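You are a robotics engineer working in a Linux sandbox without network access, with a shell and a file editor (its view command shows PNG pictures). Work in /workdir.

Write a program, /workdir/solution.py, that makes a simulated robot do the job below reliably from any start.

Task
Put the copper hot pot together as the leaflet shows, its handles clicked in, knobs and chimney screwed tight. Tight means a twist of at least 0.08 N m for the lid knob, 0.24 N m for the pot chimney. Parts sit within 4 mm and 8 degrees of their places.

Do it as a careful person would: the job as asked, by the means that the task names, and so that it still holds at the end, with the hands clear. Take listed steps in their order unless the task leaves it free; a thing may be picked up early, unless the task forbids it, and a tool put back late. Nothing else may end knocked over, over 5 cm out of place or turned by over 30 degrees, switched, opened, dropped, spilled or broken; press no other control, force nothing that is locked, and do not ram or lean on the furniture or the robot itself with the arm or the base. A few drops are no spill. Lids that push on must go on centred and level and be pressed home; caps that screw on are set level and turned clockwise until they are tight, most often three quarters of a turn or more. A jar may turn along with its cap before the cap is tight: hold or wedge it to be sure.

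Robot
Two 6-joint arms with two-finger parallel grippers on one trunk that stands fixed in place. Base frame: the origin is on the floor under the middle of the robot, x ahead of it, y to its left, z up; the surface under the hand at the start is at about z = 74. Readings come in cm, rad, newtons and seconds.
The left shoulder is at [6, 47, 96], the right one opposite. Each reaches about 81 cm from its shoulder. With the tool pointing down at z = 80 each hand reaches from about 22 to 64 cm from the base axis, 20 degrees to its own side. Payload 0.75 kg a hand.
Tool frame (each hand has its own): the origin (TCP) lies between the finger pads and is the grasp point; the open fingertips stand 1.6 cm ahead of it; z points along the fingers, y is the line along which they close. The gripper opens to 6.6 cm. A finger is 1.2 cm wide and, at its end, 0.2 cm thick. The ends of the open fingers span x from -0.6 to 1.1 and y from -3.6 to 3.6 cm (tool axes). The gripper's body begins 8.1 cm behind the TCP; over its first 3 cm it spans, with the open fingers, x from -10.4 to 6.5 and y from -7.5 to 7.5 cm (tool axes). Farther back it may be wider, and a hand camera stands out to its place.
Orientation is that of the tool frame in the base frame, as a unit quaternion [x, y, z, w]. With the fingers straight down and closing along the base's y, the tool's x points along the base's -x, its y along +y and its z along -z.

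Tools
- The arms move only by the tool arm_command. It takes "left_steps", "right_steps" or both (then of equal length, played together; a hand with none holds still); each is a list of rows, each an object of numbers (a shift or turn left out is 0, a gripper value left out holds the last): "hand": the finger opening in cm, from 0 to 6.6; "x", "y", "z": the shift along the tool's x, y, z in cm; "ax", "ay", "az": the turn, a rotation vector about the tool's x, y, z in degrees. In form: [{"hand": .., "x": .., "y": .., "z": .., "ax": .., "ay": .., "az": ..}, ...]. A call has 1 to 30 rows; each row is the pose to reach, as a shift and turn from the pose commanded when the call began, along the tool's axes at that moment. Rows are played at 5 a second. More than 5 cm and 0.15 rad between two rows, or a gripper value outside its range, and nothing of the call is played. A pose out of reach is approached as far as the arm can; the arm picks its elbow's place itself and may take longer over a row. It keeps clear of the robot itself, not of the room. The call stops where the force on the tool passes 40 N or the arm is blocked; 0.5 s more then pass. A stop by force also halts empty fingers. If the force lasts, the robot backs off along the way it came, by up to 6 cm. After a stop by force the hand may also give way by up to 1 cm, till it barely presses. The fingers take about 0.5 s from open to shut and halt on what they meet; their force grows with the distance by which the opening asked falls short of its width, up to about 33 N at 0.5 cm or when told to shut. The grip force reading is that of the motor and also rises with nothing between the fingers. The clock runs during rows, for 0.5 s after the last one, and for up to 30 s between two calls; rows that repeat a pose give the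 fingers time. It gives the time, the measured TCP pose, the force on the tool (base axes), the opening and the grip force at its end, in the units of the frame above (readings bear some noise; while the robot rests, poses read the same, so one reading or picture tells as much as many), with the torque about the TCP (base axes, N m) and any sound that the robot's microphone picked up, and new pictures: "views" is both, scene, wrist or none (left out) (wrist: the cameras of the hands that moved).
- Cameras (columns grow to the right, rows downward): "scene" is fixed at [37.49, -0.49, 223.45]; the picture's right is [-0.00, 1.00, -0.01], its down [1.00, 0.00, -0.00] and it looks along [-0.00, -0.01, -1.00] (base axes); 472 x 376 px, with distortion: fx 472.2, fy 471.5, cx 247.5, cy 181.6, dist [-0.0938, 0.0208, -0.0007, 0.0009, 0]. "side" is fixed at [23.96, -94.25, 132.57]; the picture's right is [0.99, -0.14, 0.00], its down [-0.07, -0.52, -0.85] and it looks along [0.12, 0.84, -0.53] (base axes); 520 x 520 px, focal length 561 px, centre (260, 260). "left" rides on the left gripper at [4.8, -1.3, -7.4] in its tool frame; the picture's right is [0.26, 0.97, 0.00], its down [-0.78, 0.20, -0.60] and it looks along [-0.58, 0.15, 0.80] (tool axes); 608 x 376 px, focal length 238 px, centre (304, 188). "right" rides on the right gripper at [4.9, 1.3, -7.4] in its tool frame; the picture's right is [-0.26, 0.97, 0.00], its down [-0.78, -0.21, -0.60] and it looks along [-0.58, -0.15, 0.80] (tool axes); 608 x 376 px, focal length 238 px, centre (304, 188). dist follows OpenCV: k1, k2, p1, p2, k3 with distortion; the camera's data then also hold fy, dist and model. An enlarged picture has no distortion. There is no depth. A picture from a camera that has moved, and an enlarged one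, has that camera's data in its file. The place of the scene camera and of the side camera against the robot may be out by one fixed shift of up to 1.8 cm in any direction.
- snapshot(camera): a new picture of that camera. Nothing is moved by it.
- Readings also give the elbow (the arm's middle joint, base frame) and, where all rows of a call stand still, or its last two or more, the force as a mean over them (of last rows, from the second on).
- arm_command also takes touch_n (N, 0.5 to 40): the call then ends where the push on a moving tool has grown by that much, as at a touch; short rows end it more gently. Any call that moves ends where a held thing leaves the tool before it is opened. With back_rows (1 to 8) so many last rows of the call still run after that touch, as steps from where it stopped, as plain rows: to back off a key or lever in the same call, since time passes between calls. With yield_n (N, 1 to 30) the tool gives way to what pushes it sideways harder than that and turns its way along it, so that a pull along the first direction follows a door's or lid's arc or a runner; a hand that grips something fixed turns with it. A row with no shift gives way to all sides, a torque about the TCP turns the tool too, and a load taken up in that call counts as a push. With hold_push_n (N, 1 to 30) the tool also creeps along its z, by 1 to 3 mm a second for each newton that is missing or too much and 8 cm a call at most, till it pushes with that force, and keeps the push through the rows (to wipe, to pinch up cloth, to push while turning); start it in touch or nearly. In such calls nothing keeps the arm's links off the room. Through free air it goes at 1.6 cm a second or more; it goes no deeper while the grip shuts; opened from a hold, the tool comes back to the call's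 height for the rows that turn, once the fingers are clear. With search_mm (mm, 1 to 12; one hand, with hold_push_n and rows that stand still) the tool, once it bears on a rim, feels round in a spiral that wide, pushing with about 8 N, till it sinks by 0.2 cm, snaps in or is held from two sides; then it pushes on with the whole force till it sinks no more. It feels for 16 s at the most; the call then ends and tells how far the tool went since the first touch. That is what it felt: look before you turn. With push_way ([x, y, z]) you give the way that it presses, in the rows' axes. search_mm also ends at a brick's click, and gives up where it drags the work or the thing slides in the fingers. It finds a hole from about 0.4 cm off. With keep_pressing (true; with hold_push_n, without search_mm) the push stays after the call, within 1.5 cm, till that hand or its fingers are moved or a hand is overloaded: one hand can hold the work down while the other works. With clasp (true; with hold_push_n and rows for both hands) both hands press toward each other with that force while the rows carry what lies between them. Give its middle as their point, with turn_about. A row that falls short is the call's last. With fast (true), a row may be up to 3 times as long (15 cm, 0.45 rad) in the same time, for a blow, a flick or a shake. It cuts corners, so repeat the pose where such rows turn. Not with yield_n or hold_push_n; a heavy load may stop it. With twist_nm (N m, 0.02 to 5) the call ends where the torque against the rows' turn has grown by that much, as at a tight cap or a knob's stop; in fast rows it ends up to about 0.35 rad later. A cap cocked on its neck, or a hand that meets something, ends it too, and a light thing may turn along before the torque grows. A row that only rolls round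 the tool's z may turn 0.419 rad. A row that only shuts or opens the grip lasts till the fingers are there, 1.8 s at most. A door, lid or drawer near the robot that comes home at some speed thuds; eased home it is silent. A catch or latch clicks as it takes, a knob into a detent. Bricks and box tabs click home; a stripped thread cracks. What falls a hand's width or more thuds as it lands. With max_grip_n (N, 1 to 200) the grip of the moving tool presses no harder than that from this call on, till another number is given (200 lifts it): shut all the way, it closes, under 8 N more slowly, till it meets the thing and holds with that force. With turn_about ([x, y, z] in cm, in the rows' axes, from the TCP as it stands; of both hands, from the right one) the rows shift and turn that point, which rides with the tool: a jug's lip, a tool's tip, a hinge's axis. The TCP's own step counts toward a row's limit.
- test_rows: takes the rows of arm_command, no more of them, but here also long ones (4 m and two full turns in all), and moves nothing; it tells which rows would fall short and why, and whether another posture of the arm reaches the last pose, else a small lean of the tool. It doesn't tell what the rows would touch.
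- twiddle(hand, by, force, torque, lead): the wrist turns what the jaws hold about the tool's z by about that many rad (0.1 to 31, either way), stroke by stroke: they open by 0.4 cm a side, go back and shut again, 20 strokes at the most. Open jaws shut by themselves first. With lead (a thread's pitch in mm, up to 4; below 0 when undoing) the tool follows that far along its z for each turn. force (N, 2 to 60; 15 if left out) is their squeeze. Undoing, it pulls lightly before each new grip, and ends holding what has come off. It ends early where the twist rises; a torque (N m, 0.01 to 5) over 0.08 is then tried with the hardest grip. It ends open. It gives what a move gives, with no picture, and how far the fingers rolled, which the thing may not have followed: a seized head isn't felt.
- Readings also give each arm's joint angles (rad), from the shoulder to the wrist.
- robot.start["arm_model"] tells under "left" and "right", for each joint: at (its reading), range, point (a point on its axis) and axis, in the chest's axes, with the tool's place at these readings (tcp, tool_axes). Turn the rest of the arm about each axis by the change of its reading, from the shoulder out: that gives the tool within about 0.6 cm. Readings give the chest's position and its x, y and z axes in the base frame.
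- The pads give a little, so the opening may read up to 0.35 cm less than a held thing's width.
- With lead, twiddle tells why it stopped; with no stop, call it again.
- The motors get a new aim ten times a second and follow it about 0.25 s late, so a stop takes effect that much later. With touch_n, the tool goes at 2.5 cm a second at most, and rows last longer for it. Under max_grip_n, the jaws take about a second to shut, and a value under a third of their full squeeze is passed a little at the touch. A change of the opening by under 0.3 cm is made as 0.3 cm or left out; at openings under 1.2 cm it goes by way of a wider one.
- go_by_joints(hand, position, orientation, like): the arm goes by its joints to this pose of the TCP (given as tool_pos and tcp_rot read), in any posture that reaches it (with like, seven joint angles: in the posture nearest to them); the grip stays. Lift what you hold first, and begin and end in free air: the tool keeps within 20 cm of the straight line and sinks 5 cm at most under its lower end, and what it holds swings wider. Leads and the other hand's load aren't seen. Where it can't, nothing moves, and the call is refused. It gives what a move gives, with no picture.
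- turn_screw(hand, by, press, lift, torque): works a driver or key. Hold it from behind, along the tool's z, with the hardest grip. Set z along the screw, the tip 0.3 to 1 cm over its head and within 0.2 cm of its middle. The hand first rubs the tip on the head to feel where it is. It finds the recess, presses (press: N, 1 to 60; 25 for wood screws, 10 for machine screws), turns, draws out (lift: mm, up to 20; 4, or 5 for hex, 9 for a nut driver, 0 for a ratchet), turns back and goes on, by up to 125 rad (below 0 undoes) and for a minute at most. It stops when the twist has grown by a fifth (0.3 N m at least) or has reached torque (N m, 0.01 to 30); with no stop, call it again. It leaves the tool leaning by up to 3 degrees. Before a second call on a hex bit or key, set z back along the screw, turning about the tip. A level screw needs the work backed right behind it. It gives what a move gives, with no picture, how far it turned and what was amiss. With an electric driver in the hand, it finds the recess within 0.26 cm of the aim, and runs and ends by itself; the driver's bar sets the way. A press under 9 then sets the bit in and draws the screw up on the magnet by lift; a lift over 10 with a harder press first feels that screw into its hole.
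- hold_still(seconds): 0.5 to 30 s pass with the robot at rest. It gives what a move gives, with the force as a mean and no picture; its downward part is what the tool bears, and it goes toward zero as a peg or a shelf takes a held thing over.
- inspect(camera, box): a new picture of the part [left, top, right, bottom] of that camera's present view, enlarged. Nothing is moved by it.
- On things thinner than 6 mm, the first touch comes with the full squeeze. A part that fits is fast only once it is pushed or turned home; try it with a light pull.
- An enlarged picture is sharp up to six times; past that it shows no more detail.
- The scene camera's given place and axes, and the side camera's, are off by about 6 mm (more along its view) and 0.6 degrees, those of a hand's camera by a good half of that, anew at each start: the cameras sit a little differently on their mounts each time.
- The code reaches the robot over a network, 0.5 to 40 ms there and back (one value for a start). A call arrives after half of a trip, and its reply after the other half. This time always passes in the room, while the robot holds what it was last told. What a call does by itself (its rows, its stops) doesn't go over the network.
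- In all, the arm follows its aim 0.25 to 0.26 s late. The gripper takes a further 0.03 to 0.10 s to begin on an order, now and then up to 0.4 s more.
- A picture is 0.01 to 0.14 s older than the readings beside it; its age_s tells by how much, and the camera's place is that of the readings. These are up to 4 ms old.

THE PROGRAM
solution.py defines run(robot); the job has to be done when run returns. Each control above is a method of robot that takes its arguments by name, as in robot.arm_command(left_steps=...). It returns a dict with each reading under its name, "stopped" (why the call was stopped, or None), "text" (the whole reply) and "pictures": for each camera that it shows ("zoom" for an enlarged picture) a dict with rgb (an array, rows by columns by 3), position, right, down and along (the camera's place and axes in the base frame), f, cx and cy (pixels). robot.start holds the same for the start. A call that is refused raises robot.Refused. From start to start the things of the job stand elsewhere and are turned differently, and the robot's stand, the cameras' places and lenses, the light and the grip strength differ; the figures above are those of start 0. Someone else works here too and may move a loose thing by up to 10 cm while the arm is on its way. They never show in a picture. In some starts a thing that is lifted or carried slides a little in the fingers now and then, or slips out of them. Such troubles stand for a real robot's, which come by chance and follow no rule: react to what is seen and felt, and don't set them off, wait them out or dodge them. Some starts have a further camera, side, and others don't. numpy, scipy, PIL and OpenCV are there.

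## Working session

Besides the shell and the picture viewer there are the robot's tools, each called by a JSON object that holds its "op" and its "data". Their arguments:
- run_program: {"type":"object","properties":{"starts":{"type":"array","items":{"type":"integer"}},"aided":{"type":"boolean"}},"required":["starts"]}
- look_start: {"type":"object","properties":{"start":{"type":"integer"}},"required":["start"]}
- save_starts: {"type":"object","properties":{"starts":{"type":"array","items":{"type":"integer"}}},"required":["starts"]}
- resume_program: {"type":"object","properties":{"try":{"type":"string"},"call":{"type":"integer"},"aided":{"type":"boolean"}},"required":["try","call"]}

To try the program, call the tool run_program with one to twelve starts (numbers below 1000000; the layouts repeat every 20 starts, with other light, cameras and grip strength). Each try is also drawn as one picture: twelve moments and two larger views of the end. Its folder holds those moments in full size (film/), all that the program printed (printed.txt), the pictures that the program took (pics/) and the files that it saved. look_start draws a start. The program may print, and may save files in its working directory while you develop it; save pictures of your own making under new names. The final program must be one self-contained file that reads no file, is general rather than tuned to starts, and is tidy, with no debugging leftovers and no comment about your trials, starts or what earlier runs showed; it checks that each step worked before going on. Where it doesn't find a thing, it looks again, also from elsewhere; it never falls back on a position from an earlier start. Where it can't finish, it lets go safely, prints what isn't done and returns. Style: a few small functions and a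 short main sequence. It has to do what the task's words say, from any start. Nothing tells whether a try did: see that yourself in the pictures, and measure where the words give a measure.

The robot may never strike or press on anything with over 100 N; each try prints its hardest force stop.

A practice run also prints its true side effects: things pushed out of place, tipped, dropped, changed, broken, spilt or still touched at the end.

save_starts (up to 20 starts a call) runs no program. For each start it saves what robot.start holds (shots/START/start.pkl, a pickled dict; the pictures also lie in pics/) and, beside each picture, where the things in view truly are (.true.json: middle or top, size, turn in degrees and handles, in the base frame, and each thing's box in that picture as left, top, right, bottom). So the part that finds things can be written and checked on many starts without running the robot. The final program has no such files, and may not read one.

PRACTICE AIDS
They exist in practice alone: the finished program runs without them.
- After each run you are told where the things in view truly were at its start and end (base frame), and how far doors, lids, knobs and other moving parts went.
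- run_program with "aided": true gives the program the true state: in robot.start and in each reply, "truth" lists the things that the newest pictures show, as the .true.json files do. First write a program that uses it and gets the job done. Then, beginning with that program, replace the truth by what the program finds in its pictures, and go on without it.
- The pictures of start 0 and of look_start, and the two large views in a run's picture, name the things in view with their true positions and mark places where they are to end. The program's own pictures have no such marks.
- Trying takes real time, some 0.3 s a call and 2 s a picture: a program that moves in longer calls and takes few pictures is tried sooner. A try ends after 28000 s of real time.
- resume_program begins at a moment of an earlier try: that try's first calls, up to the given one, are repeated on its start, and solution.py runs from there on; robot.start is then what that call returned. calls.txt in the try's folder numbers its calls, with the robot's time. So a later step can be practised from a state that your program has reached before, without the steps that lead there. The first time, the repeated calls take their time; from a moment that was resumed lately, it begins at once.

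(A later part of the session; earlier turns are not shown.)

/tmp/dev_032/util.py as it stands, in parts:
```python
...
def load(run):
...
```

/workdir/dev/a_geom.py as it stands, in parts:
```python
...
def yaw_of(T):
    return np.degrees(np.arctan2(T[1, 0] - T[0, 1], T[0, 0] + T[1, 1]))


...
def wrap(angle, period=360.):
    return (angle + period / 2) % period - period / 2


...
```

```bash
cd /workdir; sed -n 60,160p dev/a_geom.py | grep -n "^def \|^class " ; cat dev/c_vision.py; cat dev/pecks.py dev/est.py dev/l1.py dev/see.py | head -120
```

```text
1:def gap_between(T, goal):
7:def adjoint(T):
13:def hand_pose(place, heading=0., pitch=0.):
18:def lattice(*axes):
22:def span(half, step):
29:def skin(rings, closed=True):
37:def lathe(profile, n=40, arc=None, spread=(0, 0)):
45:def loft(*outlines):
52:def plate(outline, y0, y1):
56:def box(x0, x1, y0, y1, z0, z1):
60:def wire(path, radius, n=20):
69:def put(piece, T):
73:class Shape:


# ---------------------------------------------------------------- pictures

def camera_of(picture):
    return frame_of([picture[k] for k in ("right", "down", "along")], picture["position"])


class View:
    """A picture with its colour gradients; eye is the camera that took it."""

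    def __init__(self, picture, eye):
        self.rgb, self.eye = np.ascontiguousarray(picture["rgb"], np.uint8), eye
        self.f, self.centre = picture["f"], np.array([picture["cx"], picture["cy"]]) - .5
        self.size = np.array(self.rgb.shape[1::-1])
        if "dist" in picture:
            lens = [np.array([[self.f, 0, self.centre[0]], [0, fy, self.centre[1]], [0, 0, 1]])
                    for fy in (picture["fy"], self.f)]
            self.rgb = cv2.undistort(self.rgb, lens[0], np.array(picture["dist"], float), None, lens[1])
        self.light = cv2.GaussianBlur(np.log(self.rgb.astype(np.float32) + 25), (0, 0), 1.)
        self.dx, self.dy = [cv2.Sobel(self.light, cv2.CV_32F, *d, scale=1 / 8) for d in ((1, 0), (0, 1))]
        self.grain, self.fields, self.free = max(float(np.median(norm(self.dx, axis=2))), .002), {}, np.float32(1)

    @property
    def camera(self):
        return self.eye.pose

    @property
    def fingers(self):
        return [self.eye.carrier.fingers] if self.eye.carrier else []

    def pixels(self, local):
        return self.f * local[..., :2] / np.maximum(local[..., 2:], .1) + self.centre.astype(local.dtype)

    def project(self, points):
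        return self.pixels(apply(inv(self.camera), points))

    def hidden(self, local, solids):
        """Which points (camera frame) lie behind a face of the solids."""
        uv, covered = self.pixels(local).astype(np.float32), np.zeros(len(local), bool)
        for corners in solids if len(local) else ():
            corners = corners[(corners[..., 2].min(1) > .3) & (corners[..., 2].min(1) < local[:, 2].max())]
            flat = self.pixels(corners)
            low, high = flat.min(1).astype(np.float32), flat.max(1).astype(np.float32)
            near = np.flatnonzero(((low < uv.max(0)) & (high > uv.min(0))).all(1))
            left = np.flatnonzero(~covered)
            u, v = uv[left, :1], uv[left, 1:]
            i, k = np.nonzero((u > low[near, 0]) & (u < high[near, 0]) & (v > low[near, 1]) & (v < high[near, 1]))
            i, k = left[i], near[k]
            d = flat[k] - uv[i, None]
            share = d[:, [1, 2, 0], 0] * d[:, [2, 0, 1], 1] - d[:, [1, 2, 0], 1] * d[:, [2, 0, 1], 0]
            share /= share.sum(1, keepdims=True) + 1e-12
            nearness = (share / corners[k, :, 2]).sum(1)
            covered[i[(share > 1e-6).all(1) & (nearness * (local[i, 2] - .06) > 1)]] = True
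        return covered

    def solid(self, shape, T):
        return apply(inv(self.camera) @ T, shape.points)[shape.faces]

    def outline(self, shape, T, solids, spacing=5.):
        """Visible points on a shape's lines, each with a second one a little farther along, in the shape's frame."""
        seen = inv(self.camera) @ T
        lines = shape.points[shape.lines(inv(seen)[:3, 3])]
        lines = lines[apply(seen, lines)[..., 2].min(1) > 1]
        length = np.minimum(norm(np.diff(self.pixels(apply(seen, lines)), axis=1)[:, 0], axis=1), 1000)
        total = np.r_[0, np.cumsum(length)]
        places = np.arange(spacing / 2, total[-1], spacing)
        k = np.searchsorted(total, places) - 1
        along = lines[k, 1] - lines[k, 0]
        points = lines[k, 0] + along * ((places - total[k]) / length[k])[:, None]
        marks = np.stack([points, points + .05 * along / norm(along, axis=1, keepdims=True)], 1)
        uv = self.pixels(apply(seen, points))
        marks = marks[((uv > 4) & (uv < self.size - 5)).all(1)]
        return marks[~self.hidden(apply(seen, marks[:, 0]), solids)]

    def trace(self, marks):
        """The pixels of marks (camera frame), and the normals of their lines there."""
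        uv = self.pixels(marks)
        along = uv[..., 1, :] - uv[..., 0, :]
        normal = np.stack([-along[..., 1], along[..., 0]], -1)
        return uv[..., 0, :], normal / (np.hypot(normal[..., :1], normal[..., 1:]) + 1e-9)

    def edges_across(self, uv, normal, reach):
        """The clearest picture edges along each normal: their offsets and their strengths (0 to 1)."""
        steps = np.arange(-reach - 1, reach + 2)
        along = normal[:, ::-1] * (1, -1)
        gx = gy = 0
        for side in (-2, 0, 2):
            grid = ((uv + side * along)[:, None] + steps[:, None] * normal[:, None]).astype(np.float32)
            gx = gx + cv2.remap(self.dx, grid, None, cv2.INTER_LINEAR) / 3
            gy = gy + cv2.remap(self.dy, grid, None, cv2.INTER_LINEAR) / 3
        across, aslant = [norm(gx * w[:, :1, None] + gy * w[:, 1:, None], axis=2) for w in (normal, along)]
        before, here, after = across[:, :-2], across[:, 1:-1], across[:, 2:]
        height = np.where((here > before) & (here >= after), np.maximum(here - 2 * aslant[:, 1:-1], 0), 0)
        offset = steps[1:-1] + np.clip((after - before) / (2 * np.maximum(2 * here - before - after, 1e-9)), -.5, .5)
        best = np.argsort(-height, axis=1)[:, :2 + reach // 2]
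        height = np.take_along_axis(height, best, 1) / self.grain
        return np.take_along_axis(offset, best, 1), height ** 2 / (height ** 2 + 9) * (height / (height + 6)) ** .5

    def field(self, blur):
        """The way that the picture's edges run near each pixel, as the cosine and sine of twice its angle."""
        if blur not in self.fields:
            xx, yy, xy = (self.dx ** 2).sum(2), (self.dy ** 2).sum(2), (self.dx * self.dy).sum(2)
            field = np.dstack([xx - yy, 2 * xy]) / (xx + yy + (4 * self.grain) ** 2)[..., None]
            field = cv2.GaussianBlur(field, (0, 0), blur) * max(1., .7 * blur)
            field /= np.maximum(1, norm(field, axis=2, keepdims=True))
            self.fields[blur] = np.pad(field, ((1, 1), (1, 1), (0, 0)))
        return self.fields[blur]

    def agreement(self, marks, poses, blur=1., most=300):
        """How well the marks' lines meet picture edges (up to 1), for each of these poses of their frame."""
        if len(marks) < 6:
            return np.zeros(len(poses))
        marks, scores = marks[::len(marks) // most + 1].reshape(-1, 3).astype(np.float32), []
        seen = (inv(self.camera) @ poses).astype(np.float32)
        for batch in np.array_split(seen, len(seen) * len(marks) // 100000 + 1):
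            local = marks @ batch[:, :3, :3].transpose(0, 2, 1) + batch[:, None, :3, 3]
            uv, normal = self.trace(local.reshape(len(batch), -1, 2, 3))
            u, v = [np.clip(uv[..., k] + 1.5, 0, self.size[k] + 1).astype(int) for k in (0, 1)]
            field, nx, ny = self.field(blur)[v, u], normal[..., 0], normal[..., 1]
            scores.append((field[..., 0] * (nx * nx - ny * ny) + 2 * field[..., 1] * nx * ny).mean(1))
        return np.concatenate(scores)

    def search(self, marks, T, doubt, count, caution=.003):
        """The motion in the frame of T, within its doubt (a covariance), that lays the marks best on the picture."""
        root, best = np.linalg.cholesky(doubt), np.zeros((1, 6))
        for share, blur in ((1.2, 5.), (.4, 3.), (.2, 2.), (.08, 1.)):
            tries = np.r_[best, best[chance.integers(len(best), size=count)] + share * chance.normal(size=(count, 6))]
            steps = tries @ root.T
            cost = (caution * tries ** 2 + .1 * np.maximum(abs(tries) - 3, 0)).sum(1)
            score = self.agreement(marks, T @ pose(steps[:, :3], steps[:, 3:]), blur) - cost
            best = tries[np.argsort(-score)[:count // 50]]
        return root @ best[0]

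    def evidence(self, marks, T, reach):
        """For each mark: how it moves across its line with a motion in the frame of T, and the edges near it."""
        seen = inv(self.camera) @ T
        local = apply(seen, marks)
        uv, normal = self.trace(local)
        depth = np.maximum(local[:, 0, 2:], .5)
        pull = np.c_[normal, -(normal * local[:, 0, :2]).sum(1, keepdims=True) / depth] * self.f / depth @ seen[:3, :3]
        return np.c_[pull, np.radians(np.cross(marks[:, 0], pull))], *self.edges_across(uv, normal, reach)


class Views(list):
    """Pictures from several sides, each with marks of its own, that are searched as one."""

    search = View.search

    def agreement(self, marks, poses, blur=1.):
        return np.mean([view.agreement(own, poses, blur) for view, own in zip(self, marks)], 0)


def settle(J, offsets, strength, known, guess, widths):
    """Least squares in which each point takes the edges near it, more and more narrowly."""
    x = np.zeros(J.shape[1])
    for width in widths:
        liking = strength * np.exp(-.5 * ((offsets - (J @ x)[:, None]) / width) ** 2)
        total = liking.sum(1) + 1e-9
        weight = total / (total + .25) / (4 * width) ** 2
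        information = J.T @ (J * weight[:, None]) + known
        x = np.linalg.solve(information, J.T @ (weight * (liking * offsets).sum(1) / total) + known @ guess)
    return x, information
"""python3 dev/pecks.py RUN a b name : pecks with the truth in the pot's frame"""
import sys
sys.path.insert(0,'/workdir/dev')
from util import *
run,a,b,name=sys.argv[1],int(sys.argv[2]),int(sys.argv[3]),sys.argv[4]; L=pickle.load(open(f'/workdir/runs/{run}/log.pkl','rb')); last=None; ref=None
for l in L:
    if l['name']=='arm_command': last=l
    if l['name'] in('inspect','snapshot'): pic=l
    if l['tag']=='refine': ref=l
    if l['tag'] in('peck','placed') and a<=l['n']<=b:
        s='left' if 'left_steps' in last['args'] else 'right'; p=np.array(last['reply'][s+'_tool_pos']); tr=(pic['reply'].get('truth') or [])+(last['reply'].get('truth') or [])
        pot=[t for t in tr if 'hot pot' in t['name']]; ts=[t for t in tr if name in t['name']]; o=''
        if pot and ts:
            P=at(*pot[0]['centre'][:2],74,pot[0]['yaw']); t=min(ts,key=lambda t:norm(np.array(t['centre'])-p))
            o=f"true {apply(inv(P),t['centre'])[:2]} z{np.array(t['foot_top_z'])-74} yaw {wrap(t['yaw']-pot[0]['yaw']):.0f} t{t['tilt']} potT{pot[0]['tilt']}"
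        kind=[v for k,v in NAMES.items() if name in k][0]; P=[T for k,T,c,g in ref['things'] if k=='pot'][0]
        k,T,c,g=min([x for x in ref['things'] if x[0]==kind],key=lambda x:norm(x[1][:3,3]+x[1][:3,:3]@SHAPES[kind].middle-p))
        E=inv(P)@T
        print(l['n'],l['tag'],'%.2f'%l.get('height',0),'est',apply(E,SHAPES[kind].middle)[:2],'z%.2f'%E[2,3],'yaw%.1f'%yaw_of(E),'tilt',turn_of(inv(at(yaw=yaw_of(E)))@E)[:2],'ag %.2f'%(g or 0),'|',o)
"""python3 dev/est.py RUN a b kind [ref]: estimate minus truth (mm, in the part's frame) at each look, relative to a reference thing's error"""
import sys
sys.path.insert(0,'/workdir/dev')
from util import *
run,a,b,kind=sys.argv[1],int(sys.argv[2]),int(sys.argv[3]),sys.argv[4]; L=pickle.load(open(f'/workdir/runs/{run}/log.pkl','rb'))
for l in L:
    if l['name'] in('inspect','snapshot'): pic=l
    if l['tag']=='refine' and a<=l['n']<=b:
        tr=pic['reply'].get('truth') or []; A=l['arms'][l['side']=='right']
        k,T,c,g=min([x for x in l['things'] if x[0]==kind],key=lambda x:norm(apply(x[1],SHAPES[kind].middle)-A[:3,3])); m=apply(T,SHAPES[kind].middle)
        ts=[t for t in tr if NAMES.get(t['name'])==kind]; o=''
        if ts:
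            t=min(ts,key=lambda t:norm(np.array(t['centre'])-m)); e=m-np.r_[t['centre'][:2],np.mean(t['foot_top_z'])]
            others=[apply(U,SHAPES[j].middle)[:2]-u['centre'][:2] for j,U,_,h in l['things'] for u in tr if h and j in('pot','grate','pipe','cap','knob','charcoal') and j!=kind and NAMES.get(u['name'])==j and norm(apply(U,SHAPES[j].middle)[:2]-u['centre'][:2])<2]
            R=at(yaw=yaw_of(T))[:3,:3]; o=f"err {np.round(10*e@R,1)} others {np.round(10*np.median(others,0)@R[:2,:2],1) if others else ''} yaw {yaw_of(T):.0f}/{t['yaw']:.0f} tilt {tilt_of(T):.0f}/{t['tilt']}"
        print(l['n'],'/'.join(w[:7] for w in pic['who'][-5:-2]),c,'ag %.2f'%(g or 0),o)
import sys
sys.path.insert(0,'/workdir/dev')
from util import *
run,a,b=sys.argv[1],int(sys.argv[2]),int(sys.argv[3]); L=pickle.load(open(f'/workdir/runs/{run}/log.pkl','rb'))
for l in L:
    if l['name']=='arm_command' and a<=l['n']<=b:
        r=l['reply']; s='left' if 'left_steps' in l['args'] else 'right'; p=np.array(r[s+'_tool_pos']); o=''
        for name in sys.argv[4:]:
            ts=[t for t in r.get('truth') or [] if name in t['name']]
            if ts: t=min(ts,key=lambda t:norm(np.array(t['centre'])-p)); o+=' | %s %.1f %.1f z%.1f y%.0f t%d'%(name[:4],*t['centre'][:2],t['foot_top_z'][0],t['yaw'],t['tilt'])
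        who=[w for w in l['who'] if w not in('follow','_logged_follow','play','call','move')][-2:]
        print(l['n'],'/'.join(w[:6] for w in who),p,'q6 %.2f Tz %.2f g%.2f %.0fN'%(r[s+'_joint angles'][6],r[s+'_torque'][2],r[s+'_finger_gap'],r[s+'_finger_force'])+o,(r['stopped'] or '')[:50])
"""python3 dev/see.py RUN cols scale call... : pictures with the fitted outlines (-call: plain)"""
import sys
sys.path.insert(0,'/workdir/dev')
from util import *
def view_of(L,n):
    l=[l for l in L if l['n']==n and l['name'] in('snapshot','inspect')][0]; p=list(l['reply']['pictures'].values())[0]
    m=[m for m in L if m['n']==n and m['tag']=='refine']; m=m[-1] if m else None
    return View(p,Thing('camera',m['camera'] if m else camera_of(p))),m
if __name__=='__main__':
    ims=[]; run=None
    for a in sys.argv[3:]:
        if '_' in a: run=a; L=load(run); continue
        crop=None
        if ':' in a: a,crop=a.split(':'); crop=list(map(int,crop.split(',')))
        n=int(a); v,m=view_of(L,abs(n)); sc=float(sys.argv[2]); th=[]
        if m and n>0:
            th=[(SHAPES[k],T) for k,T,c,ag in m['things']]
            if m['side']!='scene': k=int(m['side']=='right'); th.append((Shape(*finger_pieces(m['gaps'][k])),m['arms'][k]))
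        im=overlay(v,th,sc,spacing=5,text=f'{run} {n}')
        ims.append(im.crop([int(c*sc) for c in crop]) if crop else im)
    mont(ims,'/workdir/pics/m.png',int(sys.argv[1]),1)
```

```bash
cd /workdir; cat runs/033_start159/printed.txt | head -20; python3 - <<'E'
import sys
sys.path.insert(0,'/workdir/dev')
from util import *
L=pickle.load(open('/workdir/runs/033_start159/log.pkl','rb'))
for l in L:
    if l['tag'] in('slid',) and l['n']<270: print(l['n'],'slid',l['off'],l['corner'],l['turn'])
    if l['tag']=='MISHAP': print(l['n'],l['what'])
E
python3 dev/l1.py 033_start159 118 150 'ash pan' 'hot pot'
```

```text
trouble: the pan does not go in
trouble: the left arm stopped: stopped in row 6 (left hand): the held thing left the tool; the commanded pose is now the measured one
trouble: the pan does not sit right
trouble: the pan does not go in
trouble: the left arm stopped: stopped in row 3 (left hand): the force on the tool passed its limit at 40 N (the readings are from after the stop); the commanded pose is now the measured one
given up: it was tried several times
not done: pan, grate, charcoal, divider, divider, divider, divider, handle, handle, lid, lid, knob, knob, chimney, pipe, cap
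106 slid [-0.05 -9.32  0.75] [ 2.43 -1.42  0.28] [-1.1   7.82 -2.28]
120 slid [-0.12 -8.79  0.89] [ 2.06 -0.82  0.12] [-3.08  9.04 -0.3 ]
122 slid [-0.1  -7.83  0.85] [2.06 0.15 0.13] [-2.73  8.98 -0.08]
124 slid [ 0.26 -7.67  0.86] [2.36 0.33 0.13] [-2.82  8.8   0.28]
126 slid [ 0.33 -7.6   0.47] [2.49 0.41 0.18] [-2.34 -0.92  0.37]
128 slid [ 0.34 -6.06  0.34] [2.43 1.97 0.03] [-2.58 -1.23  0.84]
138 slid [-0.32 -8.84  0.94] [ 1.94 -0.89  0.17] [-2.74 10.14 -0.91]
140 slid [-0.29 -7.65  0.85] [1.94 0.3  0.1 ] [-2.64  9.93 -0.71]
142 slid [ 0.27 -7.77  0.84] [2.34 0.23 0.07] [-2.86  9.77  0.47]
144 slid [ 0.35 -7.37  0.43] [2.51 0.64 0.18] [-2.07 -1.02  0.34]
146 slid [ 0.17 -5.94  0.32] [ 2.38  2.05 -0.05] [-2.86 -0.69 -0.09]
158 slid [-0.05 -8.83  0.79] [ 2.11 -0.86  0.  ] [-3.55  7.66 -0.09]
160 slid [-0.08 -7.82  0.76] [2.09 0.16 0.02] [-3.22  7.57 -0.15]
162 slid [ 0.36 -7.89  0.72] [ 2.42  0.11 -0.03] [-3.33  7.72  0.67]
164 slid [ 0.41 -7.63  0.34] [ 2.54  0.38 -0.07] [-3.29 -1.29  0.54]
166 slid [ 0.36 -6.04  0.24] [ 2.48  1.96 -0.22] [-3.51 -0.99  0.59]
173 slid [-0.09 -8.89  0.87] [ 2.07 -0.91  0.08] [-2.69 10.75 -0.23]
175 slid [-0.19 -8.14  0.67] [ 1.99 -0.19 -0.24] [-3.54 10.78 -0.47]
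177 slid [ 0.26 -8.06  0.7 ] [ 2.29 -0.07 -0.22] [-3.75 10.63  0.61]
179 slid [ 0.4  -7.63  0.3 ] [ 2.5   0.39 -0.11] [-3.21 -1.1   0.78]
181 slid [ 0.31 -6.09  0.21] [ 2.49  1.91 -0.22] [-3.47 -1.17  0.24]
192 slid [-0.16 -9.69  0.64] [ 2.04 -1.71  0.08] [-2.24  6.48 -0.17]
192 the pan does not go in
202 the left arm stopped: stopped in row 6 (left hand): the held thing left the tool; the commanded pose is now the measured one
241 slid [-0.24 -8.72  0.79] [ 1.95 -0.76 -0.01] [-3.28  9.03 -0.37]
243 slid [-0.33 -8.3   0.63] [ 1.74 -0.31 -0.16] [-3.49  8.13  0.49]
253 slid [-0.2  -8.85  0.76] [ 1.93 -0.87 -0.05] [-3.42  8.78  0.07]
255 slid [-0.42 -8.33  0.64] [ 1.67 -0.34 -0.16] [-3.55  7.99  0.42]
268 slid [-0.37 -8.92  0.83] [ 1.73 -0.94  0.  ] [-3.3   9.71  0.22]
301 the pan does not sit right
376 the pan does not go in
446 the left arm stopped: stopped in row 3 (left hand): the force on the tool passed its limit at 40 N (the readings are from after the stop); the commanded pose is now the measured one
119 <genex/advanc [30.75 18.41 79.93] q6 -1.35 Tz 0.11 g1.47 34N | ash  32.0 11.5 z74.6 y-175 t10 | hot  33.3 -1.5 z74.0 y-173 t0 
121 <genex/advanc [30.87 17.44 79.8 ] q6 -1.31 Tz 0.06 g1.47 33N | ash  32.1 10.5 z74.6 y-175 t10 | hot  33.3 -1.5 z74.0 y-173 t0 
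123 <genex/advanc [30.58 17.2  79.8 ] q6 -1.27 Tz 0.07 g1.47 33N | ash  31.9 10.3 z74.6 y-175 t10 | hot  33.3 -1.5 z74.0 y-173 t0 
125 <genex/advanc [31.35 17.31 79.32] q6 -1.40 Tz 0.00 g1.47 33N | ash  32.1 10.3 z74.6 y-175 t3 | hot  33.3 -1.5 z74.0 y-173 t0 
127 <genex/advanc [31.6  15.71 79.18] q6 -1.29 Tz 0.14 g1.47 32N | ash  32.3 8.7 z74.6 y-175 t2 | hot  33.3 -1.6 z74.0 y-173 t0 
129 bring_/slide_ [31.15 19.85 80.18] q6 -1.22 Tz -0.03 g1.47 33N | ash  32.2 13.1 z74.9 y-177 t11 | hot  33.3 -1.6 z74.0 y-173 t0 
130 line_u/reach [31.2  19.69 79.95] q6 -1.22 Tz -0.05 g1.47 33N | ash  32.3 12.9 z74.6 y-177 t11 | hot  33.3 -1.6 z74.0 y-173 t0 
131 line_u/reach [31.25 19.65 79.88] q6 -1.21 Tz 0.00 g1.47 33N | ash  32.3 12.9 z74.6 y-177 t11 | hot  33.3 -1.6 z74.0 y-173 t0 
133 line_u/reach [31.36 19.61 79.99] q6 -1.23 Tz -0.03 g1.47 33N | ash  32.4 12.8 z74.7 y-178 t11 | hot  33.3 -1.6 z74.0 y-173 t0 
135 line_u/reach [31.33 19.54 79.98] q6 -1.22 Tz 0.06 g1.47 33N | ash  32.4 12.7 z74.7 y-177 t11 | hot  33.3 -1.6 z74.0 y-173 t0 
137 <genex/advanc [31.46 18.19 79.86] q6 -1.18 Tz 0.07 g1.47 33N | ash  32.5 11.4 z74.6 y-177 t11 | hot  33.3 -1.6 z74.0 y-173 t0 
139 <genex/advanc [31.5  17.   79.76] q6 -1.09 Tz -0.02 g1.47 33N | ash  32.6 10.3 z74.6 y-177 t11 | hot  33.3 -1.6 z74.0 y-173 t0 
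141 <genex/advanc [30.79 17.01 79.75] q6 -1.01 Tz 0.07 g1.47 33N | ash  32.0 10.3 z74.6 y-176 t10 | hot  33.3 -1.6 z74.0 y-173 t0 
143 <genex/advanc [31.66 16.92 79.18] q6 -1.22 Tz 0.00 g1.47 33N | ash  32.3 10.0 z74.8 y-176 t2 | hot  33.3 -1.6 z74.0 y-173 t0 
145 <genex/advanc [32.03 15.42 79.17] q6 -1.12 Tz 0.17 g1.47 32N | ash  32.6 8.6 z74.7 y-176 t2 | hot  33.4 -1.7 z74.0 y-174 t0 
147 bring_/slide_ [31.38 19.68 79.98] q6 -1.04 Tz 0.06 g1.47 33N | ash  32.3 13.0 z75.1 y-177 t8 | hot  33.4 -1.7 z74.0 y-174 t0 
148 line_u/reach [31.32 19.49 79.76] q6 -1.03 Tz -0.06 g1.47 32N | ash  32.3 12.8 z74.8 y-177 t8 | hot  33.4 -1.7 z74.0 y-174 t0 
149 line_u/reach [31.48 19.4  79.87] q6 -1.04 Tz -0.03 g1.47 33N | ash  32.4 12.7 z74.9 y-177 t8 | hot  33.4 -1.7 z74.0 y-174 t0 
150 line_u/reach [31.49 19.42 79.86] q6 -1.03 Tz 0.04 g1.47 33N | ash  32.4 12.7 z74.9 y-177 t8 | hot  33.4 -1.7 z74.0 y-174 t0 
```

```bash
cd /workdir; cat > dev/panyaw.py <<'E'
"""python3 dev/panyaw.py RUN...: pot and pan yaw, estimate and truth, at the pan's 'slid' marks"""
import sys
sys.path.insert(0,'/workdir/dev')
from util import *
for run in sys.argv[1:]:
    L=pickle.load(open(f'/workdir/runs/{run}/log.pkl','rb')); n=0; out=[]
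    for l in L:
        if l['name'] in('inspect','snapshot'): pic=l
        if l['tag']=='refine': ref=l
        if l['tag']=='slid' and -l['off'][1]>4.5:
            tr=pic['reply'].get('truth') or []
            pot=[t for t in tr if 'hot pot' in t['name']]; pan=[t for t in tr if 'ash pan' in t['name']]
            P=[T for k,T,c,g in ref['things'] if k=='pot'][0]; A=[T for k,T,c,g in ref['things'] if k=='pan'][0]
            if pot and pan: out.append(f"{l['n']}:{wrap(yaw_of(P)-pot[0]['yaw']):+.1f}/{wrap(yaw_of(A)-pan[0]['yaw']):+.1f}[{l['off'][0]:.2f},{l['off'][1]:.1f}]")
    print(run,' '.join(out[:12]))
E
python3 dev/panyaw.py $(ls runs | grep ^033); python3 dev/see.py 2 1.5 033_start159 128 -128 
```

```text
033_start140 79:+0.5/+0.5[-0.17,-8.7] 81:+0.4/-0.0[-0.21,-7.6] 83:+0.2/-0.1[0.16,-7.7] 85:+0.3/+0.4[0.07,-7.4] 87:+0.3/-0.2[0.03,-5.5]
033_start141 72:-0.0/-0.4[-0.05,-9.0] 74:-0.1/-0.2[-0.21,-7.8] 76:-0.0/-0.1[0.19,-7.9] 78:-0.2/-0.2[0.20,-7.6] 80:-0.2/-0.2[0.09,-5.5]
033_start143 68:-0.6/+0.3[-0.25,-8.9] 70:-0.7/+0.0[-0.23,-7.9] 72:-0.7/+0.5[0.10,-7.8] 74:-0.6/-0.5[0.03,-7.6] 76:-0.6/+0.5[-0.07,-5.5]
033_start144 71:+0.1/+0.2[-0.30,-8.6] 73:+0.1/-0.2[-0.27,-7.7] 75:-0.0/-0.1[0.18,-7.7] 77:+0.1/-0.0[0.05,-7.5] 79:+0.3/-0.1[-0.06,-5.4]
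033_start145 69:-0.0/-0.3[-0.34,-8.9] 71:-0.0/-0.3[-0.30,-7.8] 73:-0.0/-0.2[0.14,-7.9] 75:+0.1/-0.5[0.11,-7.6] 77:+0.0/-0.2[-0.06,-5.4]
033_start146 71:+0.0/-0.1[-0.19,-8.8] 73:-0.0/+0.8[-0.25,-7.8] 75:+0.1/+0.6[0.14,-7.8] 77:+0.2/-0.4[0.13,-7.5] 79:+0.2/+0.2[0.11,-5.4]
033_start147 62:-0.2/-0.2[-0.45,-8.8] 64:-0.3/-0.3[-0.37,-7.9] 66:-0.3/+0.3[0.14,-7.8] 68:-0.2/-0.6[0.10,-7.6] 70:-0.2/-0.6[-0.04,-5.6]
033_start148 99:-0.2/+0.8[-0.24,-8.9] 101:-0.2/+0.5[-0.32,-8.0] 103:-0.1/+0.3[0.12,-8.0] 105:+0.1/+0.4[0.12,-7.7] 107:+0.2/+0.3[0.08,-5.7]
033_start149 83:-0.4/+0.4[-0.02,-8.7] 85:-0.6/+0.4[-0.21,-7.7] 87:-0.5/+0.2[0.18,-7.8] 89:-0.2/+0.0[0.12,-7.5] 91:-0.2/-0.3[0.10,-5.4]
033_start154 72:-1.0/+1.3[-0.10,-9.0] 74:-5.6/+2.5[0.17,-9.2] 85:-5.5/+3.0[-0.31,-8.8] 87:-5.4/+1.3[-0.24,-7.9] 89:-5.4/+0.3[0.25,-7.7] 91:-5.7/-1.0[0.26,-7.7] 93:-5.9/-0.8[0.01,-5.7] 126:-1.4/+0.6[-0.25,-8.7] 128:-1.4/+0.2[-0.24,-7.6] 130:-1.4/+0.1[0.28,-7.7] 132:-1.5/-0.1[0.22,-7.5] 134:-1.5/-0.2[0.26,-5.7]
033_start157 72:-0.1/-0.7[-0.47,-9.5] 86:-0.7/-1.1[-0.41,-9.6] 91:-1.0/-0.2[-0.42,-8.7] 93:-1.1/-0.4[-0.45,-7.6] 95:-1.1/-0.7[0.11,-7.6] 97:-1.0/-1.2[0.02,-7.5] 99:-0.8/-0.3[-0.11,-5.3]
033_start159 106:-1.6/-0.9[-0.05,-9.3] 120:-2.3/-0.6[-0.12,-8.8] 122:-2.5/-0.6[-0.10,-7.8] 124:-2.8/-0.5[0.26,-7.7] 126:-3.1/-0.7[0.33,-7.6] 128:-3.5/-0.6[0.34,-6.1] 138:-3.5/-0.5[-0.32,-8.8] 140:-3.5/-0.2[-0.29,-7.7] 142:-3.5/-0.0[0.27,-7.8] 144:-3.8/-0.5[0.35,-7.4] 146:-2.8/-0.9[0.17,-5.9] 158:-3.4/-0.5[-0.05,-8.8]
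```

View /workdir/pics/m.png

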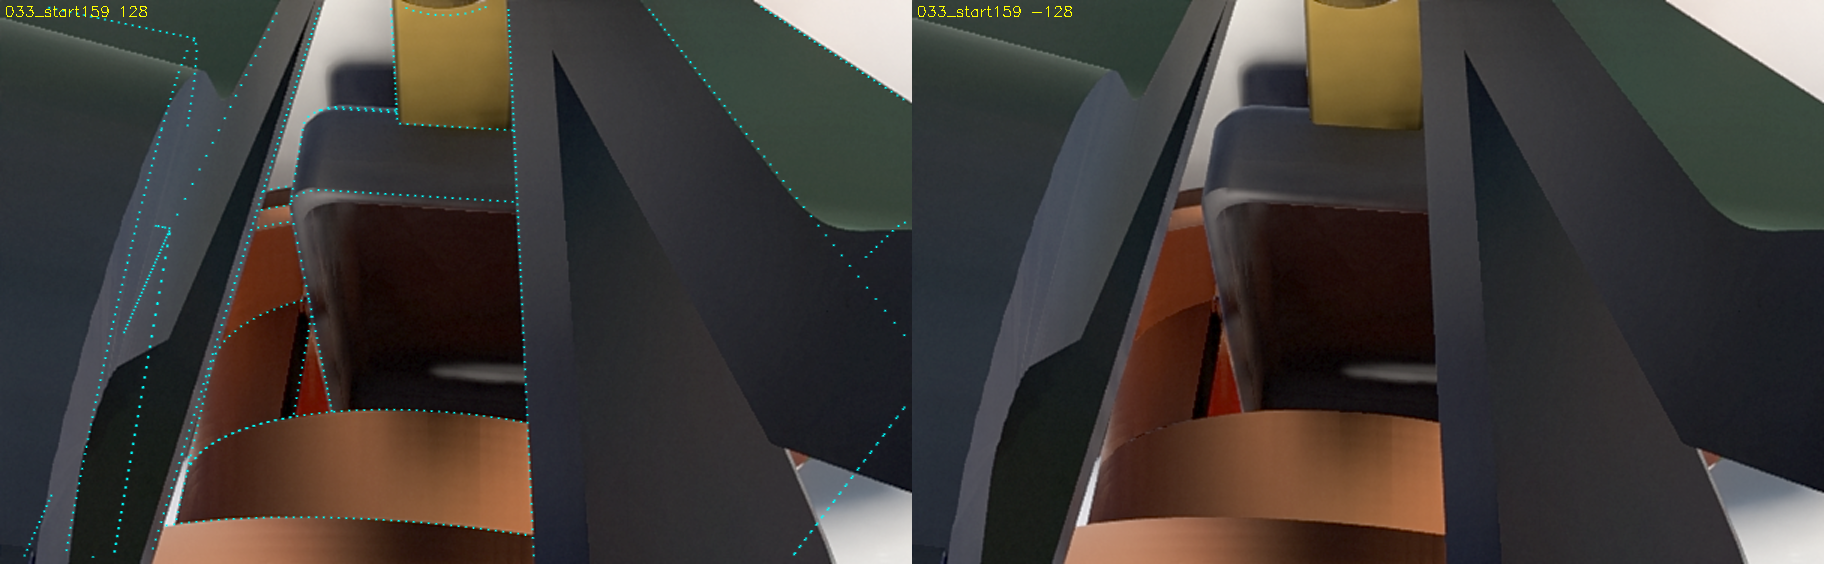

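```bash
cd /workdir; python3 dev/l1.py 033_start159 186 235 'ash pan' | cut -c1-150; python3 dev/l1.py 033_start159 262 303 'ash pan' | cut -c1-150
```

```text
186 line_u/reach [32.45 19.23 79.86] q6 -0.94 Tz 0.02 g1.47 33N | ash  33.1 12.7 z74.6 y-179 t9 
187 line_u/reach [32.37 19.14 79.93] q6 -0.94 Tz 0.01 g1.47 33N | ash  33.0 12.6 z74.6 y-179 t9 
189 line_u/reach [32.47 19.13 79.98] q6 -0.95 Tz -0.05 g1.47 33N | ash  33.1 12.6 z74.7 y-180 t8 
191 <genex/advanc [32.56 18.69 79.52] q6 -0.92 Tz 0.04 g1.47 33N | ash  33.1 12.2 z74.6 y-179 t7 
193 park/travel [32.56 18.92 94.28] q6 -0.94 Tz 0.03 g1.47 33N | ash  33.5 14.2 z81.3 y176 t39 
194 park/travel [ 11.23  26.73 105.09] q6 -0.20 Tz -0.02 g1.47 33N | ash  12.3 22.8 z91.4 y-171 t42 
196 slide_/travel [31.34 25.71 92.93] q6 -1.05 Tz 0.00 g1.47 33N | ash  31.9 21.1 z79.9 y-180 t39 
197 slide_/travel [31.28 26.18 81.77] q6 -1.08 Tz 0.06 g1.47 33N | ash  32.1 20.4 z74.4 y-175 t14 
199 slide_/reach [30.97 21.56 80.48] q6 -1.13 Tz 0.07 g1.47 33N | ash  32.8 15.6 z74.4 y-170 t12 
200 slide_/reach [31.   21.18 80.71] q6 -1.14 Tz 0.19 g1.47 33N | ash  32.9 15.3 z74.4 y-170 t13 
202 bring_/slide_ [31.11 19.54 79.56] q6 -1.62 Tz 0.12 g0.00 26N | ash  33.4 15.8 z74.4 y-172 t0 stopped in row 6 (left hand): the held thing left 
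203 back_o/grip [31.08 19.48 79.59] q6 -1.64 Tz 0.05 g1.22 0N | ash  33.4 15.8 z74.4 y-172 t0 
204 recove/back_o [30.52 21.04 83.14] q6 -1.49 Tz 0.09 g1.22 0N | ash  33.4 15.8 z74.4 y-172 t0 
205 back_o/grip [30.61 21.02 83.17] q6 -1.49 Tz -0.09 g6.59 0N | ash  33.4 15.8 z74.4 y-172 t0 
206 park/travel [30.81 21.09 92.7 ] q6 -1.21 Tz 0.04 g6.59 0N | ash  33.4 15.8 z74.4 y-172 t0 
208 park/travel [ 11.02  26.71 105.11] q6 -0.20 Tz -0.07 g6.59 0N | ash  33.4 15.8 z74.4 y-172 t0 
211 go_to_/travel [32.95 20.5  91.31] q6 -0.61 Tz 0.08 g6.59 0N | ash  33.4 15.8 z74.4 y-172 t0 
212 go_to_/travel [32.9  20.41 89.1 ] q6 -0.61 Tz -0.01 g6.59 0N | ash  33.4 15.8 z74.4 y-172 t0 
214 go_to_/travel [38.11 16.39 89.16] q6 -2.20 Tz 0.01 g6.59 0N | ash  33.4 15.8 z74.4 y-172 t0 
216 take/travel [33.   25.37 82.89] q6 -2.10 Tz -0.20 g6.59 0N | ash  33.4 15.8 z74.4 y-172 t0 
217 take/travel [32.94 25.38 80.46] q6 -2.16 Tz -0.19 g6.59 0N | ash  33.4 15.8 z74.4 y-172 t0 
219 take/reach [32.63 24.6  79.1 ] q6 -2.19 Tz -0.15 g6.59 0N | ash  33.4 15.8 z74.4 y-172 t0 
221 take/reach [32.68 24.51 79.11] q6 -2.20 Tz -0.18 g3.39 0N | ash  33.4 15.8 z74.4 y-172 t0 
222 take/reach [32.12 23.21 77.2 ] q6 -2.23 Tz -0.17 g3.39 0N | ash  33.4 15.8 z74.4 y-172 t0 
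223 take/grip [32.14 23.16 77.17] q6 -2.25 Tz -0.08 g1.47 33N | ash  33.4 15.8 z74.4 y-172 t0 
224 fetch/lift [32.19 23.21 80.11] q6 -2.13 Tz 0.16 g1.47 33N | ash  33.4 15.8 z77.3 y-172 t0 
226 slide_/travel [32.23 23.26 91.18] q6 -1.84 Tz 0.14 g1.47 33N | ash  33.8 16.1 z84.8 y-170 t15 
227 slide_/travel [31.52 26.47 90.95] q6 -1.85 Tz 0.18 g1.47 33N | ash  32.3 19.4 z83.4 y-175 t19 
228 slide_/travel [31.49 26.23 80.9 ] q6 -2.10 Tz -0.19 g1.47 32N | ash  32.5 19.1 z74.4 y-175 t15 
230 slide_/reach [31.44 22.29 79.41] q6 -2.40 Tz -0.15 g1.47 33N | ash  32.7 14.8 z75.4 y-174 t10 
231 slide_/reach [31.65 21.98 79.62] q6 -2.41 Tz 0.02 g1.47 33N | ash  33.0 14.5 z75.7 y-174 t10 
233 bring_/slide_ [31.78 19.88 79.02] q6 -2.37 Tz -0.24 g1.47 33N | ash  33.1 12.4 z75.0 y-174 t10 
234 line_u/reach [31.86 19.61 78.92] q6 -2.38 Tz -0.19 g1.47 33N | ash  33.2 12.2 z75.0 y-173 t10 
235 line_u/reach [31.76 19.63 78.85] q6 -2.38 Tz 0.13 g1.47 33N | ash  33.2 12.2 z75.0 y-173 t10 
262 line_u/reach [31.73 19.55 78.88] q6 -2.34 Tz -0.23 g1.47 33N | ash  33.0 12.1 z75.2 y-174 t10 
264 line_u/reach [31.87 19.54 78.94] q6 -2.33 Tz 0.15 g1.47 33N | ash  33.1 12.1 z75.3 y-174 t10 
265 line_u/reach [31.68 19.62 78.85] q6 -2.34 Tz -0.17 g1.47 33N | ash  32.9 12.2 z75.1 y-174 t10 
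267 <genex/advanc [31.88 18.26 78.73] q6 -2.31 Tz 0.02 g1.47 33N | ash  33.2 10.9 z75.1 y-174 t10 
269 <genex/advanc [32.19 17.61 78.59] q6 -2.26 Tz -0.06 g1.47 33N | ash  33.4 10.3 z75.0 y-174 t9 
271 bring_/slide_ [31.75 19.77 79.01] q6 -2.30 Tz 0.21 g1.47 33N | ash  32.9 12.3 z75.5 y-175 t7 
272 line_u/reach [31.78 19.58 78.83] q6 -2.31 Tz -0.15 g1.47 33N | ash  32.9 12.2 z75.3 y-175 t8 
273 line_u/reach [31.79 19.45 78.85] q6 -2.30 Tz 0.16 g1.47 33N | ash  32.9 12.0 z75.3 y-175 t8 
274 line_u/reach [31.83 19.36 78.88] q6 -2.29 Tz -0.15 g1.47 33N | ash  32.9 11.9 z75.3 y-175 t8 
276 line_u/reach [31.89 19.36 78.85] q6 -2.30 Tz -0.05 g1.47 33N | ash  32.9 11.9 z75.3 y-175 t8 
278 line_u/reach [31.94 19.4  78.82] q6 -2.29 Tz 0.18 g1.47 33N | ash  33.0 12.0 z75.2 y-175 t8 
279 line_u/reach [31.77 19.32 78.87] q6 -2.29 Tz -0.09 g1.47 33N | ash  32.8 11.9 z75.2 y-175 t8 
280 line_u/reach [31.91 19.42 78.88] q6 -2.29 Tz 0.14 g1.47 32N | ash  33.0 12.0 z75.3 y-175 t8 
281 line_u/reach [31.92 19.35 78.87] q6 -2.29 Tz -0.14 g1.47 33N | ash  33.0 11.9 z75.3 y-175 t8 
282 line_u/reach [31.77 19.39 78.87] q6 -2.29 Tz 0.17 g1.47 33N | ash  32.8 12.0 z75.3 y-176 t8 
284 <genex/advanc [31.99 17.85 78.63] q6 -2.26 Tz -0.11 g1.47 33N | ash  33.1 10.5 z75.0 y-175 t8 
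286 <genex/advanc [32.19 17.22 78.55] q6 -2.20 Tz 0.07 g1.47 32N | ash  33.3 9.9 z74.9 y-175 t7 
288 <genex/advanc [31.85 16.98 78.68] q6 -2.20 Tz 0.04 g1.47 33N | ash  33.1 9.7 z74.9 y-174 t7 
290 <genex/advanc [32.17 16.54 78.37] q6 -2.13 Tz 0.20 g1.47 33N | ash  33.2 9.1 z75.3 y-174 t1 
292 <genex/advanc [32.52 14.39 78.41] q6 -2.06 Tz -0.06 g1.47 33N | ash  33.6 7.0 z75.3 y-174 t2 
294 <genex/advanc [32.75 11.86 78.18] q6 -2.03 Tz -0.18 g1.47 32N | ash  33.8 4.5 z75.3 y-174 t1 
295 <genex/advanc [32.88  9.95 77.91] q6 -2.02 Tz -0.16 g1.47 33N | ash  34.0 2.6 z75.2 y-173 t1 
296 <genex/advanc [33.03  8.88 77.75] q6 -2.03 Tz -0.06 g1.47 33N | ash  34.1 1.5 z75.0 y-174 t2 
297 instal/let_go [33.04  8.89 77.75] q6 -2.03 Tz 0.16 g1.47 33N | ash  34.1 1.5 z75.0 y-174 t2 
298 let_go/grip [33.06  8.86 77.75] q6 -2.03 Tz -0.13 g2.59 0N | ash  34.0 1.4 z75.0 y-174 t3 
299 instal/let_go [34.21 10.88 81.02] q6 -2.00 Tz 0.11 g2.59 0N | ash  34.0 1.4 z75.0 y-174 t3 
300 let_go/grip [34.21 10.93 80.98] q6 -2.00 Tz 0.03 g6.59 0N | ash  34.0 1.4 z75.0 y-174 t3 
302 park/travel [34.27 10.83 90.13] q6 -1.79 Tz 0.17 g6.59 0N | ash  34.0 1.4 z75.0 y-174 t3 
```

```bash
cd /workdir; python3 - <<'E'
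import sys,glob
sys.path.insert(0,'/workdir/dev')
from util import *
for run in sorted(glob.glob('/workdir/runs/03[23]*')):
    try: L=pickle.load(open(run+'/log.pkl','rb'))
    except Exception: continue
    s=[l for l in L if l['tag']=='slid']
    for k,l in enumerate(s):
        if l['off'][1]>-.3 and k>=3:
            print(run[-12:],l['n'],' '.join(f"[{m['off'][0]:.2f} z{m['off'][2]:.2f} c{m['corner'][2]:.2f} r{m['turn'][1]:.1f}]" for m in s[k-4:k+1:1]))
E
```

```text
032_start112 79 [0.01 z0.43 c0.10 r-0.9] [-0.04 z0.45 c0.06 r0.0] [0.13 z0.25 c-0.11 r-0.1] [0.07 z0.08 c-0.10 r-0.1] [0.09 z-0.11 c-0.20 r-0.1]
032_start113 119 [0.29 z0.29 c-0.18 r-0.9] [0.19 z0.32 c-0.20 r0.2] [-0.02 z0.13 c-0.22 r0.2] [-0.07 z0.00 c-0.20 r0.1] [-0.07 z-0.15 c-0.25 r0.2]
032_start114 67 [0.09 z0.46 c0.22 r-1.5] [0.02 z0.50 c0.09 r-0.0] [-0.11 z0.32 c-0.02 r-0.1] [-0.09 z0.07 c-0.11 r-0.2] [-0.06 z-0.13 c-0.26 r-0.0]
032_start115 83 [0.17 z0.46 c0.22 r-1.5] [0.03 z0.55 c0.15 r-0.2] [-0.01 z0.22 c-0.13 r-0.0] [0.00 z-0.06 c-0.26 r-0.3] [-0.06 z-0.16 c-0.29 r-0.2]
032_start116 135 [0.09 z0.42 c0.20 r-1.3] [-0.05 z0.49 c0.07 r-0.3] [0.03 z0.19 c-0.16 r-0.1] [-0.04 z0.07 c-0.14 r-0.0] [0.00 z-0.12 c-0.23 r-0.1]
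032_start117 106 [0.22 z0.50 c0.18 r-1.3] [0.06 z0.48 c0.04 r0.2] [-0.00 z0.20 c-0.13 r-0.1] [-0.00 z0.05 c-0.14 r-0.2] [-0.01 z-0.16 c-0.27 r-0.1]
032_start118 122 [0.20 z0.40 c0.14 r-1.6] [0.06 z0.46 c0.04 r-0.2] [-0.03 z0.27 c-0.06 r-0.2] [-0.09 z0.08 c-0.10 r-0.2] [-0.12 z-0.12 c-0.23 r0.0]
032_start122 85 [0.25 z0.35 c-0.10 r-0.9] [0.21 z0.40 c-0.06 r-0.4] [0.15 z0.06 c-0.31 r0.1] [0.16 z-0.12 c-0.34 r0.1] [0.12 z-0.29 c-0.42 r0.1]
032_start130 73 [0.08 z0.34 c0.13 r-1.3] [0.08 z0.47 c0.07 r-0.0] [0.03 z0.23 c-0.10 r-0.1] [0.06 z-0.00 c-0.19 r-0.2] [0.03 z-0.15 c-0.27 r0.1]
032_start131 78 [0.10 z0.46 c0.16 r-1.3] [0.06 z0.51 c0.10 r0.1] [-0.01 z0.25 c-0.10 r0.1] [-0.04 z0.08 c-0.08 r-0.1] [-0.08 z-0.22 c-0.36 r-0.1]
033_start140 90 [0.07 z0.37 c0.04 r-1.4] [0.03 z0.36 c-0.10 r-0.1] [0.17 z0.19 c-0.17 r-0.1] [0.25 z-0.09 c-0.25 r-0.2] [0.21 z-0.24 c-0.34 r-0.1]
033_start141 83 [0.20 z0.48 c0.09 r-1.0] [0.09 z0.44 c-0.03 r0.1] [0.03 z0.28 c-0.06 r-0.0] [0.04 z0.13 c-0.03 r-0.2] [-0.01 z-0.04 c-0.11 r0.0]
033_start143 79 [0.03 z0.45 c0.17 r-1.1] [-0.07 z0.49 c0.08 r-0.1] [0.01 z0.22 c-0.13 r-0.1] [-0.02 z0.11 c-0.06 r-0.2] [-0.05 z-0.23 c-0.36 r-0.1]
033_start144 82 [0.05 z0.37 c0.09 r-0.6] [-0.06 z0.50 c0.10 r0.5] [-0.04 z0.22 c-0.12 r0.2] [-0.08 z0.03 c-0.15 r0.1] [-0.08 z-0.21 c-0.37 r-0.0]
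033_start145 80 [0.11 z0.44 c0.15 r-1.1] [-0.06 z0.53 c0.10 r0.3] [0.02 z0.30 c-0.02 r0.0] [0.00 z0.07 c-0.11 r0.1] [0.05 z-0.12 c-0.23 r-0.1]
033_start146 82 [0.13 z0.51 c0.16 r-1.0] [0.11 z0.53 c0.09 r-0.2] [-0.09 z0.33 c0.00 r-0.3] [-0.11 z0.19 c0.01 r0.1] [-0.09 z-0.17 c-0.28 r-0.1]
033_start147 73 [0.10 z0.43 c0.11 r-0.8] [-0.04 z0.50 c0.07 r0.2] [0.13 z0.28 c-0.07 r-0.4] [0.02 z0.18 c0.04 r-0.1] [0.02 z-0.11 c-0.22 r-0.2]
033_start148 110 [0.12 z0.46 c0.15 r-1.2] [0.08 z0.58 c0.07 r-0.1] [-0.05 z0.30 c-0.02 r-0.2] [-0.05 z0.10 c-0.08 r-0.3] [-0.01 z-0.15 c-0.25 r-0.1]
033_start149 94 [0.12 z0.45 c0.13 r-1.0] [0.10 z0.61 c0.14 r-0.1] [0.00 z0.26 c-0.08 r-0.2] [-0.01 z0.09 c-0.05 r-0.0] [-0.06 z-0.13 c-0.22 r-0.0]
033_start154 96 [0.26 z0.31 c-0.17 r-0.6] [0.01 z0.48 c0.00 r0.4] [-0.09 z0.23 c-0.22 r0.5] [-0.11 z0.19 c-0.06 r0.7] [-0.09 z0.01 c-0.14 r0.6]
033_start154 137 [0.22 z0.47 c0.07 r-0.8] [0.26 z0.34 c-0.11 r-0.2] [0.30 z0.08 c-0.26 r-0.2] [0.28 z-0.05 c-0.24 r-0.3] [0.27 z-0.27 c-0.40 r-0.3]
033_start157 102 [0.02 z0.49 c0.20 r-0.9] [-0.11 z0.56 c0.15 r-0.3] [-0.08 z0.31 c-0.05 r0.3] [-0.12 z0.07 c-0.14 r0.1] [-0.13 z-0.22 c-0.40 r-0.1]
033_start159 296 [0.20 z0.56 c0.18 r-0.6] [-0.01 z0.62 c0.19 r0.1] [-0.17 z0.50 c0.19 r0.2] [-0.23 z0.40 c0.27 r0.2] [-0.30 z0.34 c0.32 r0.5]
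```

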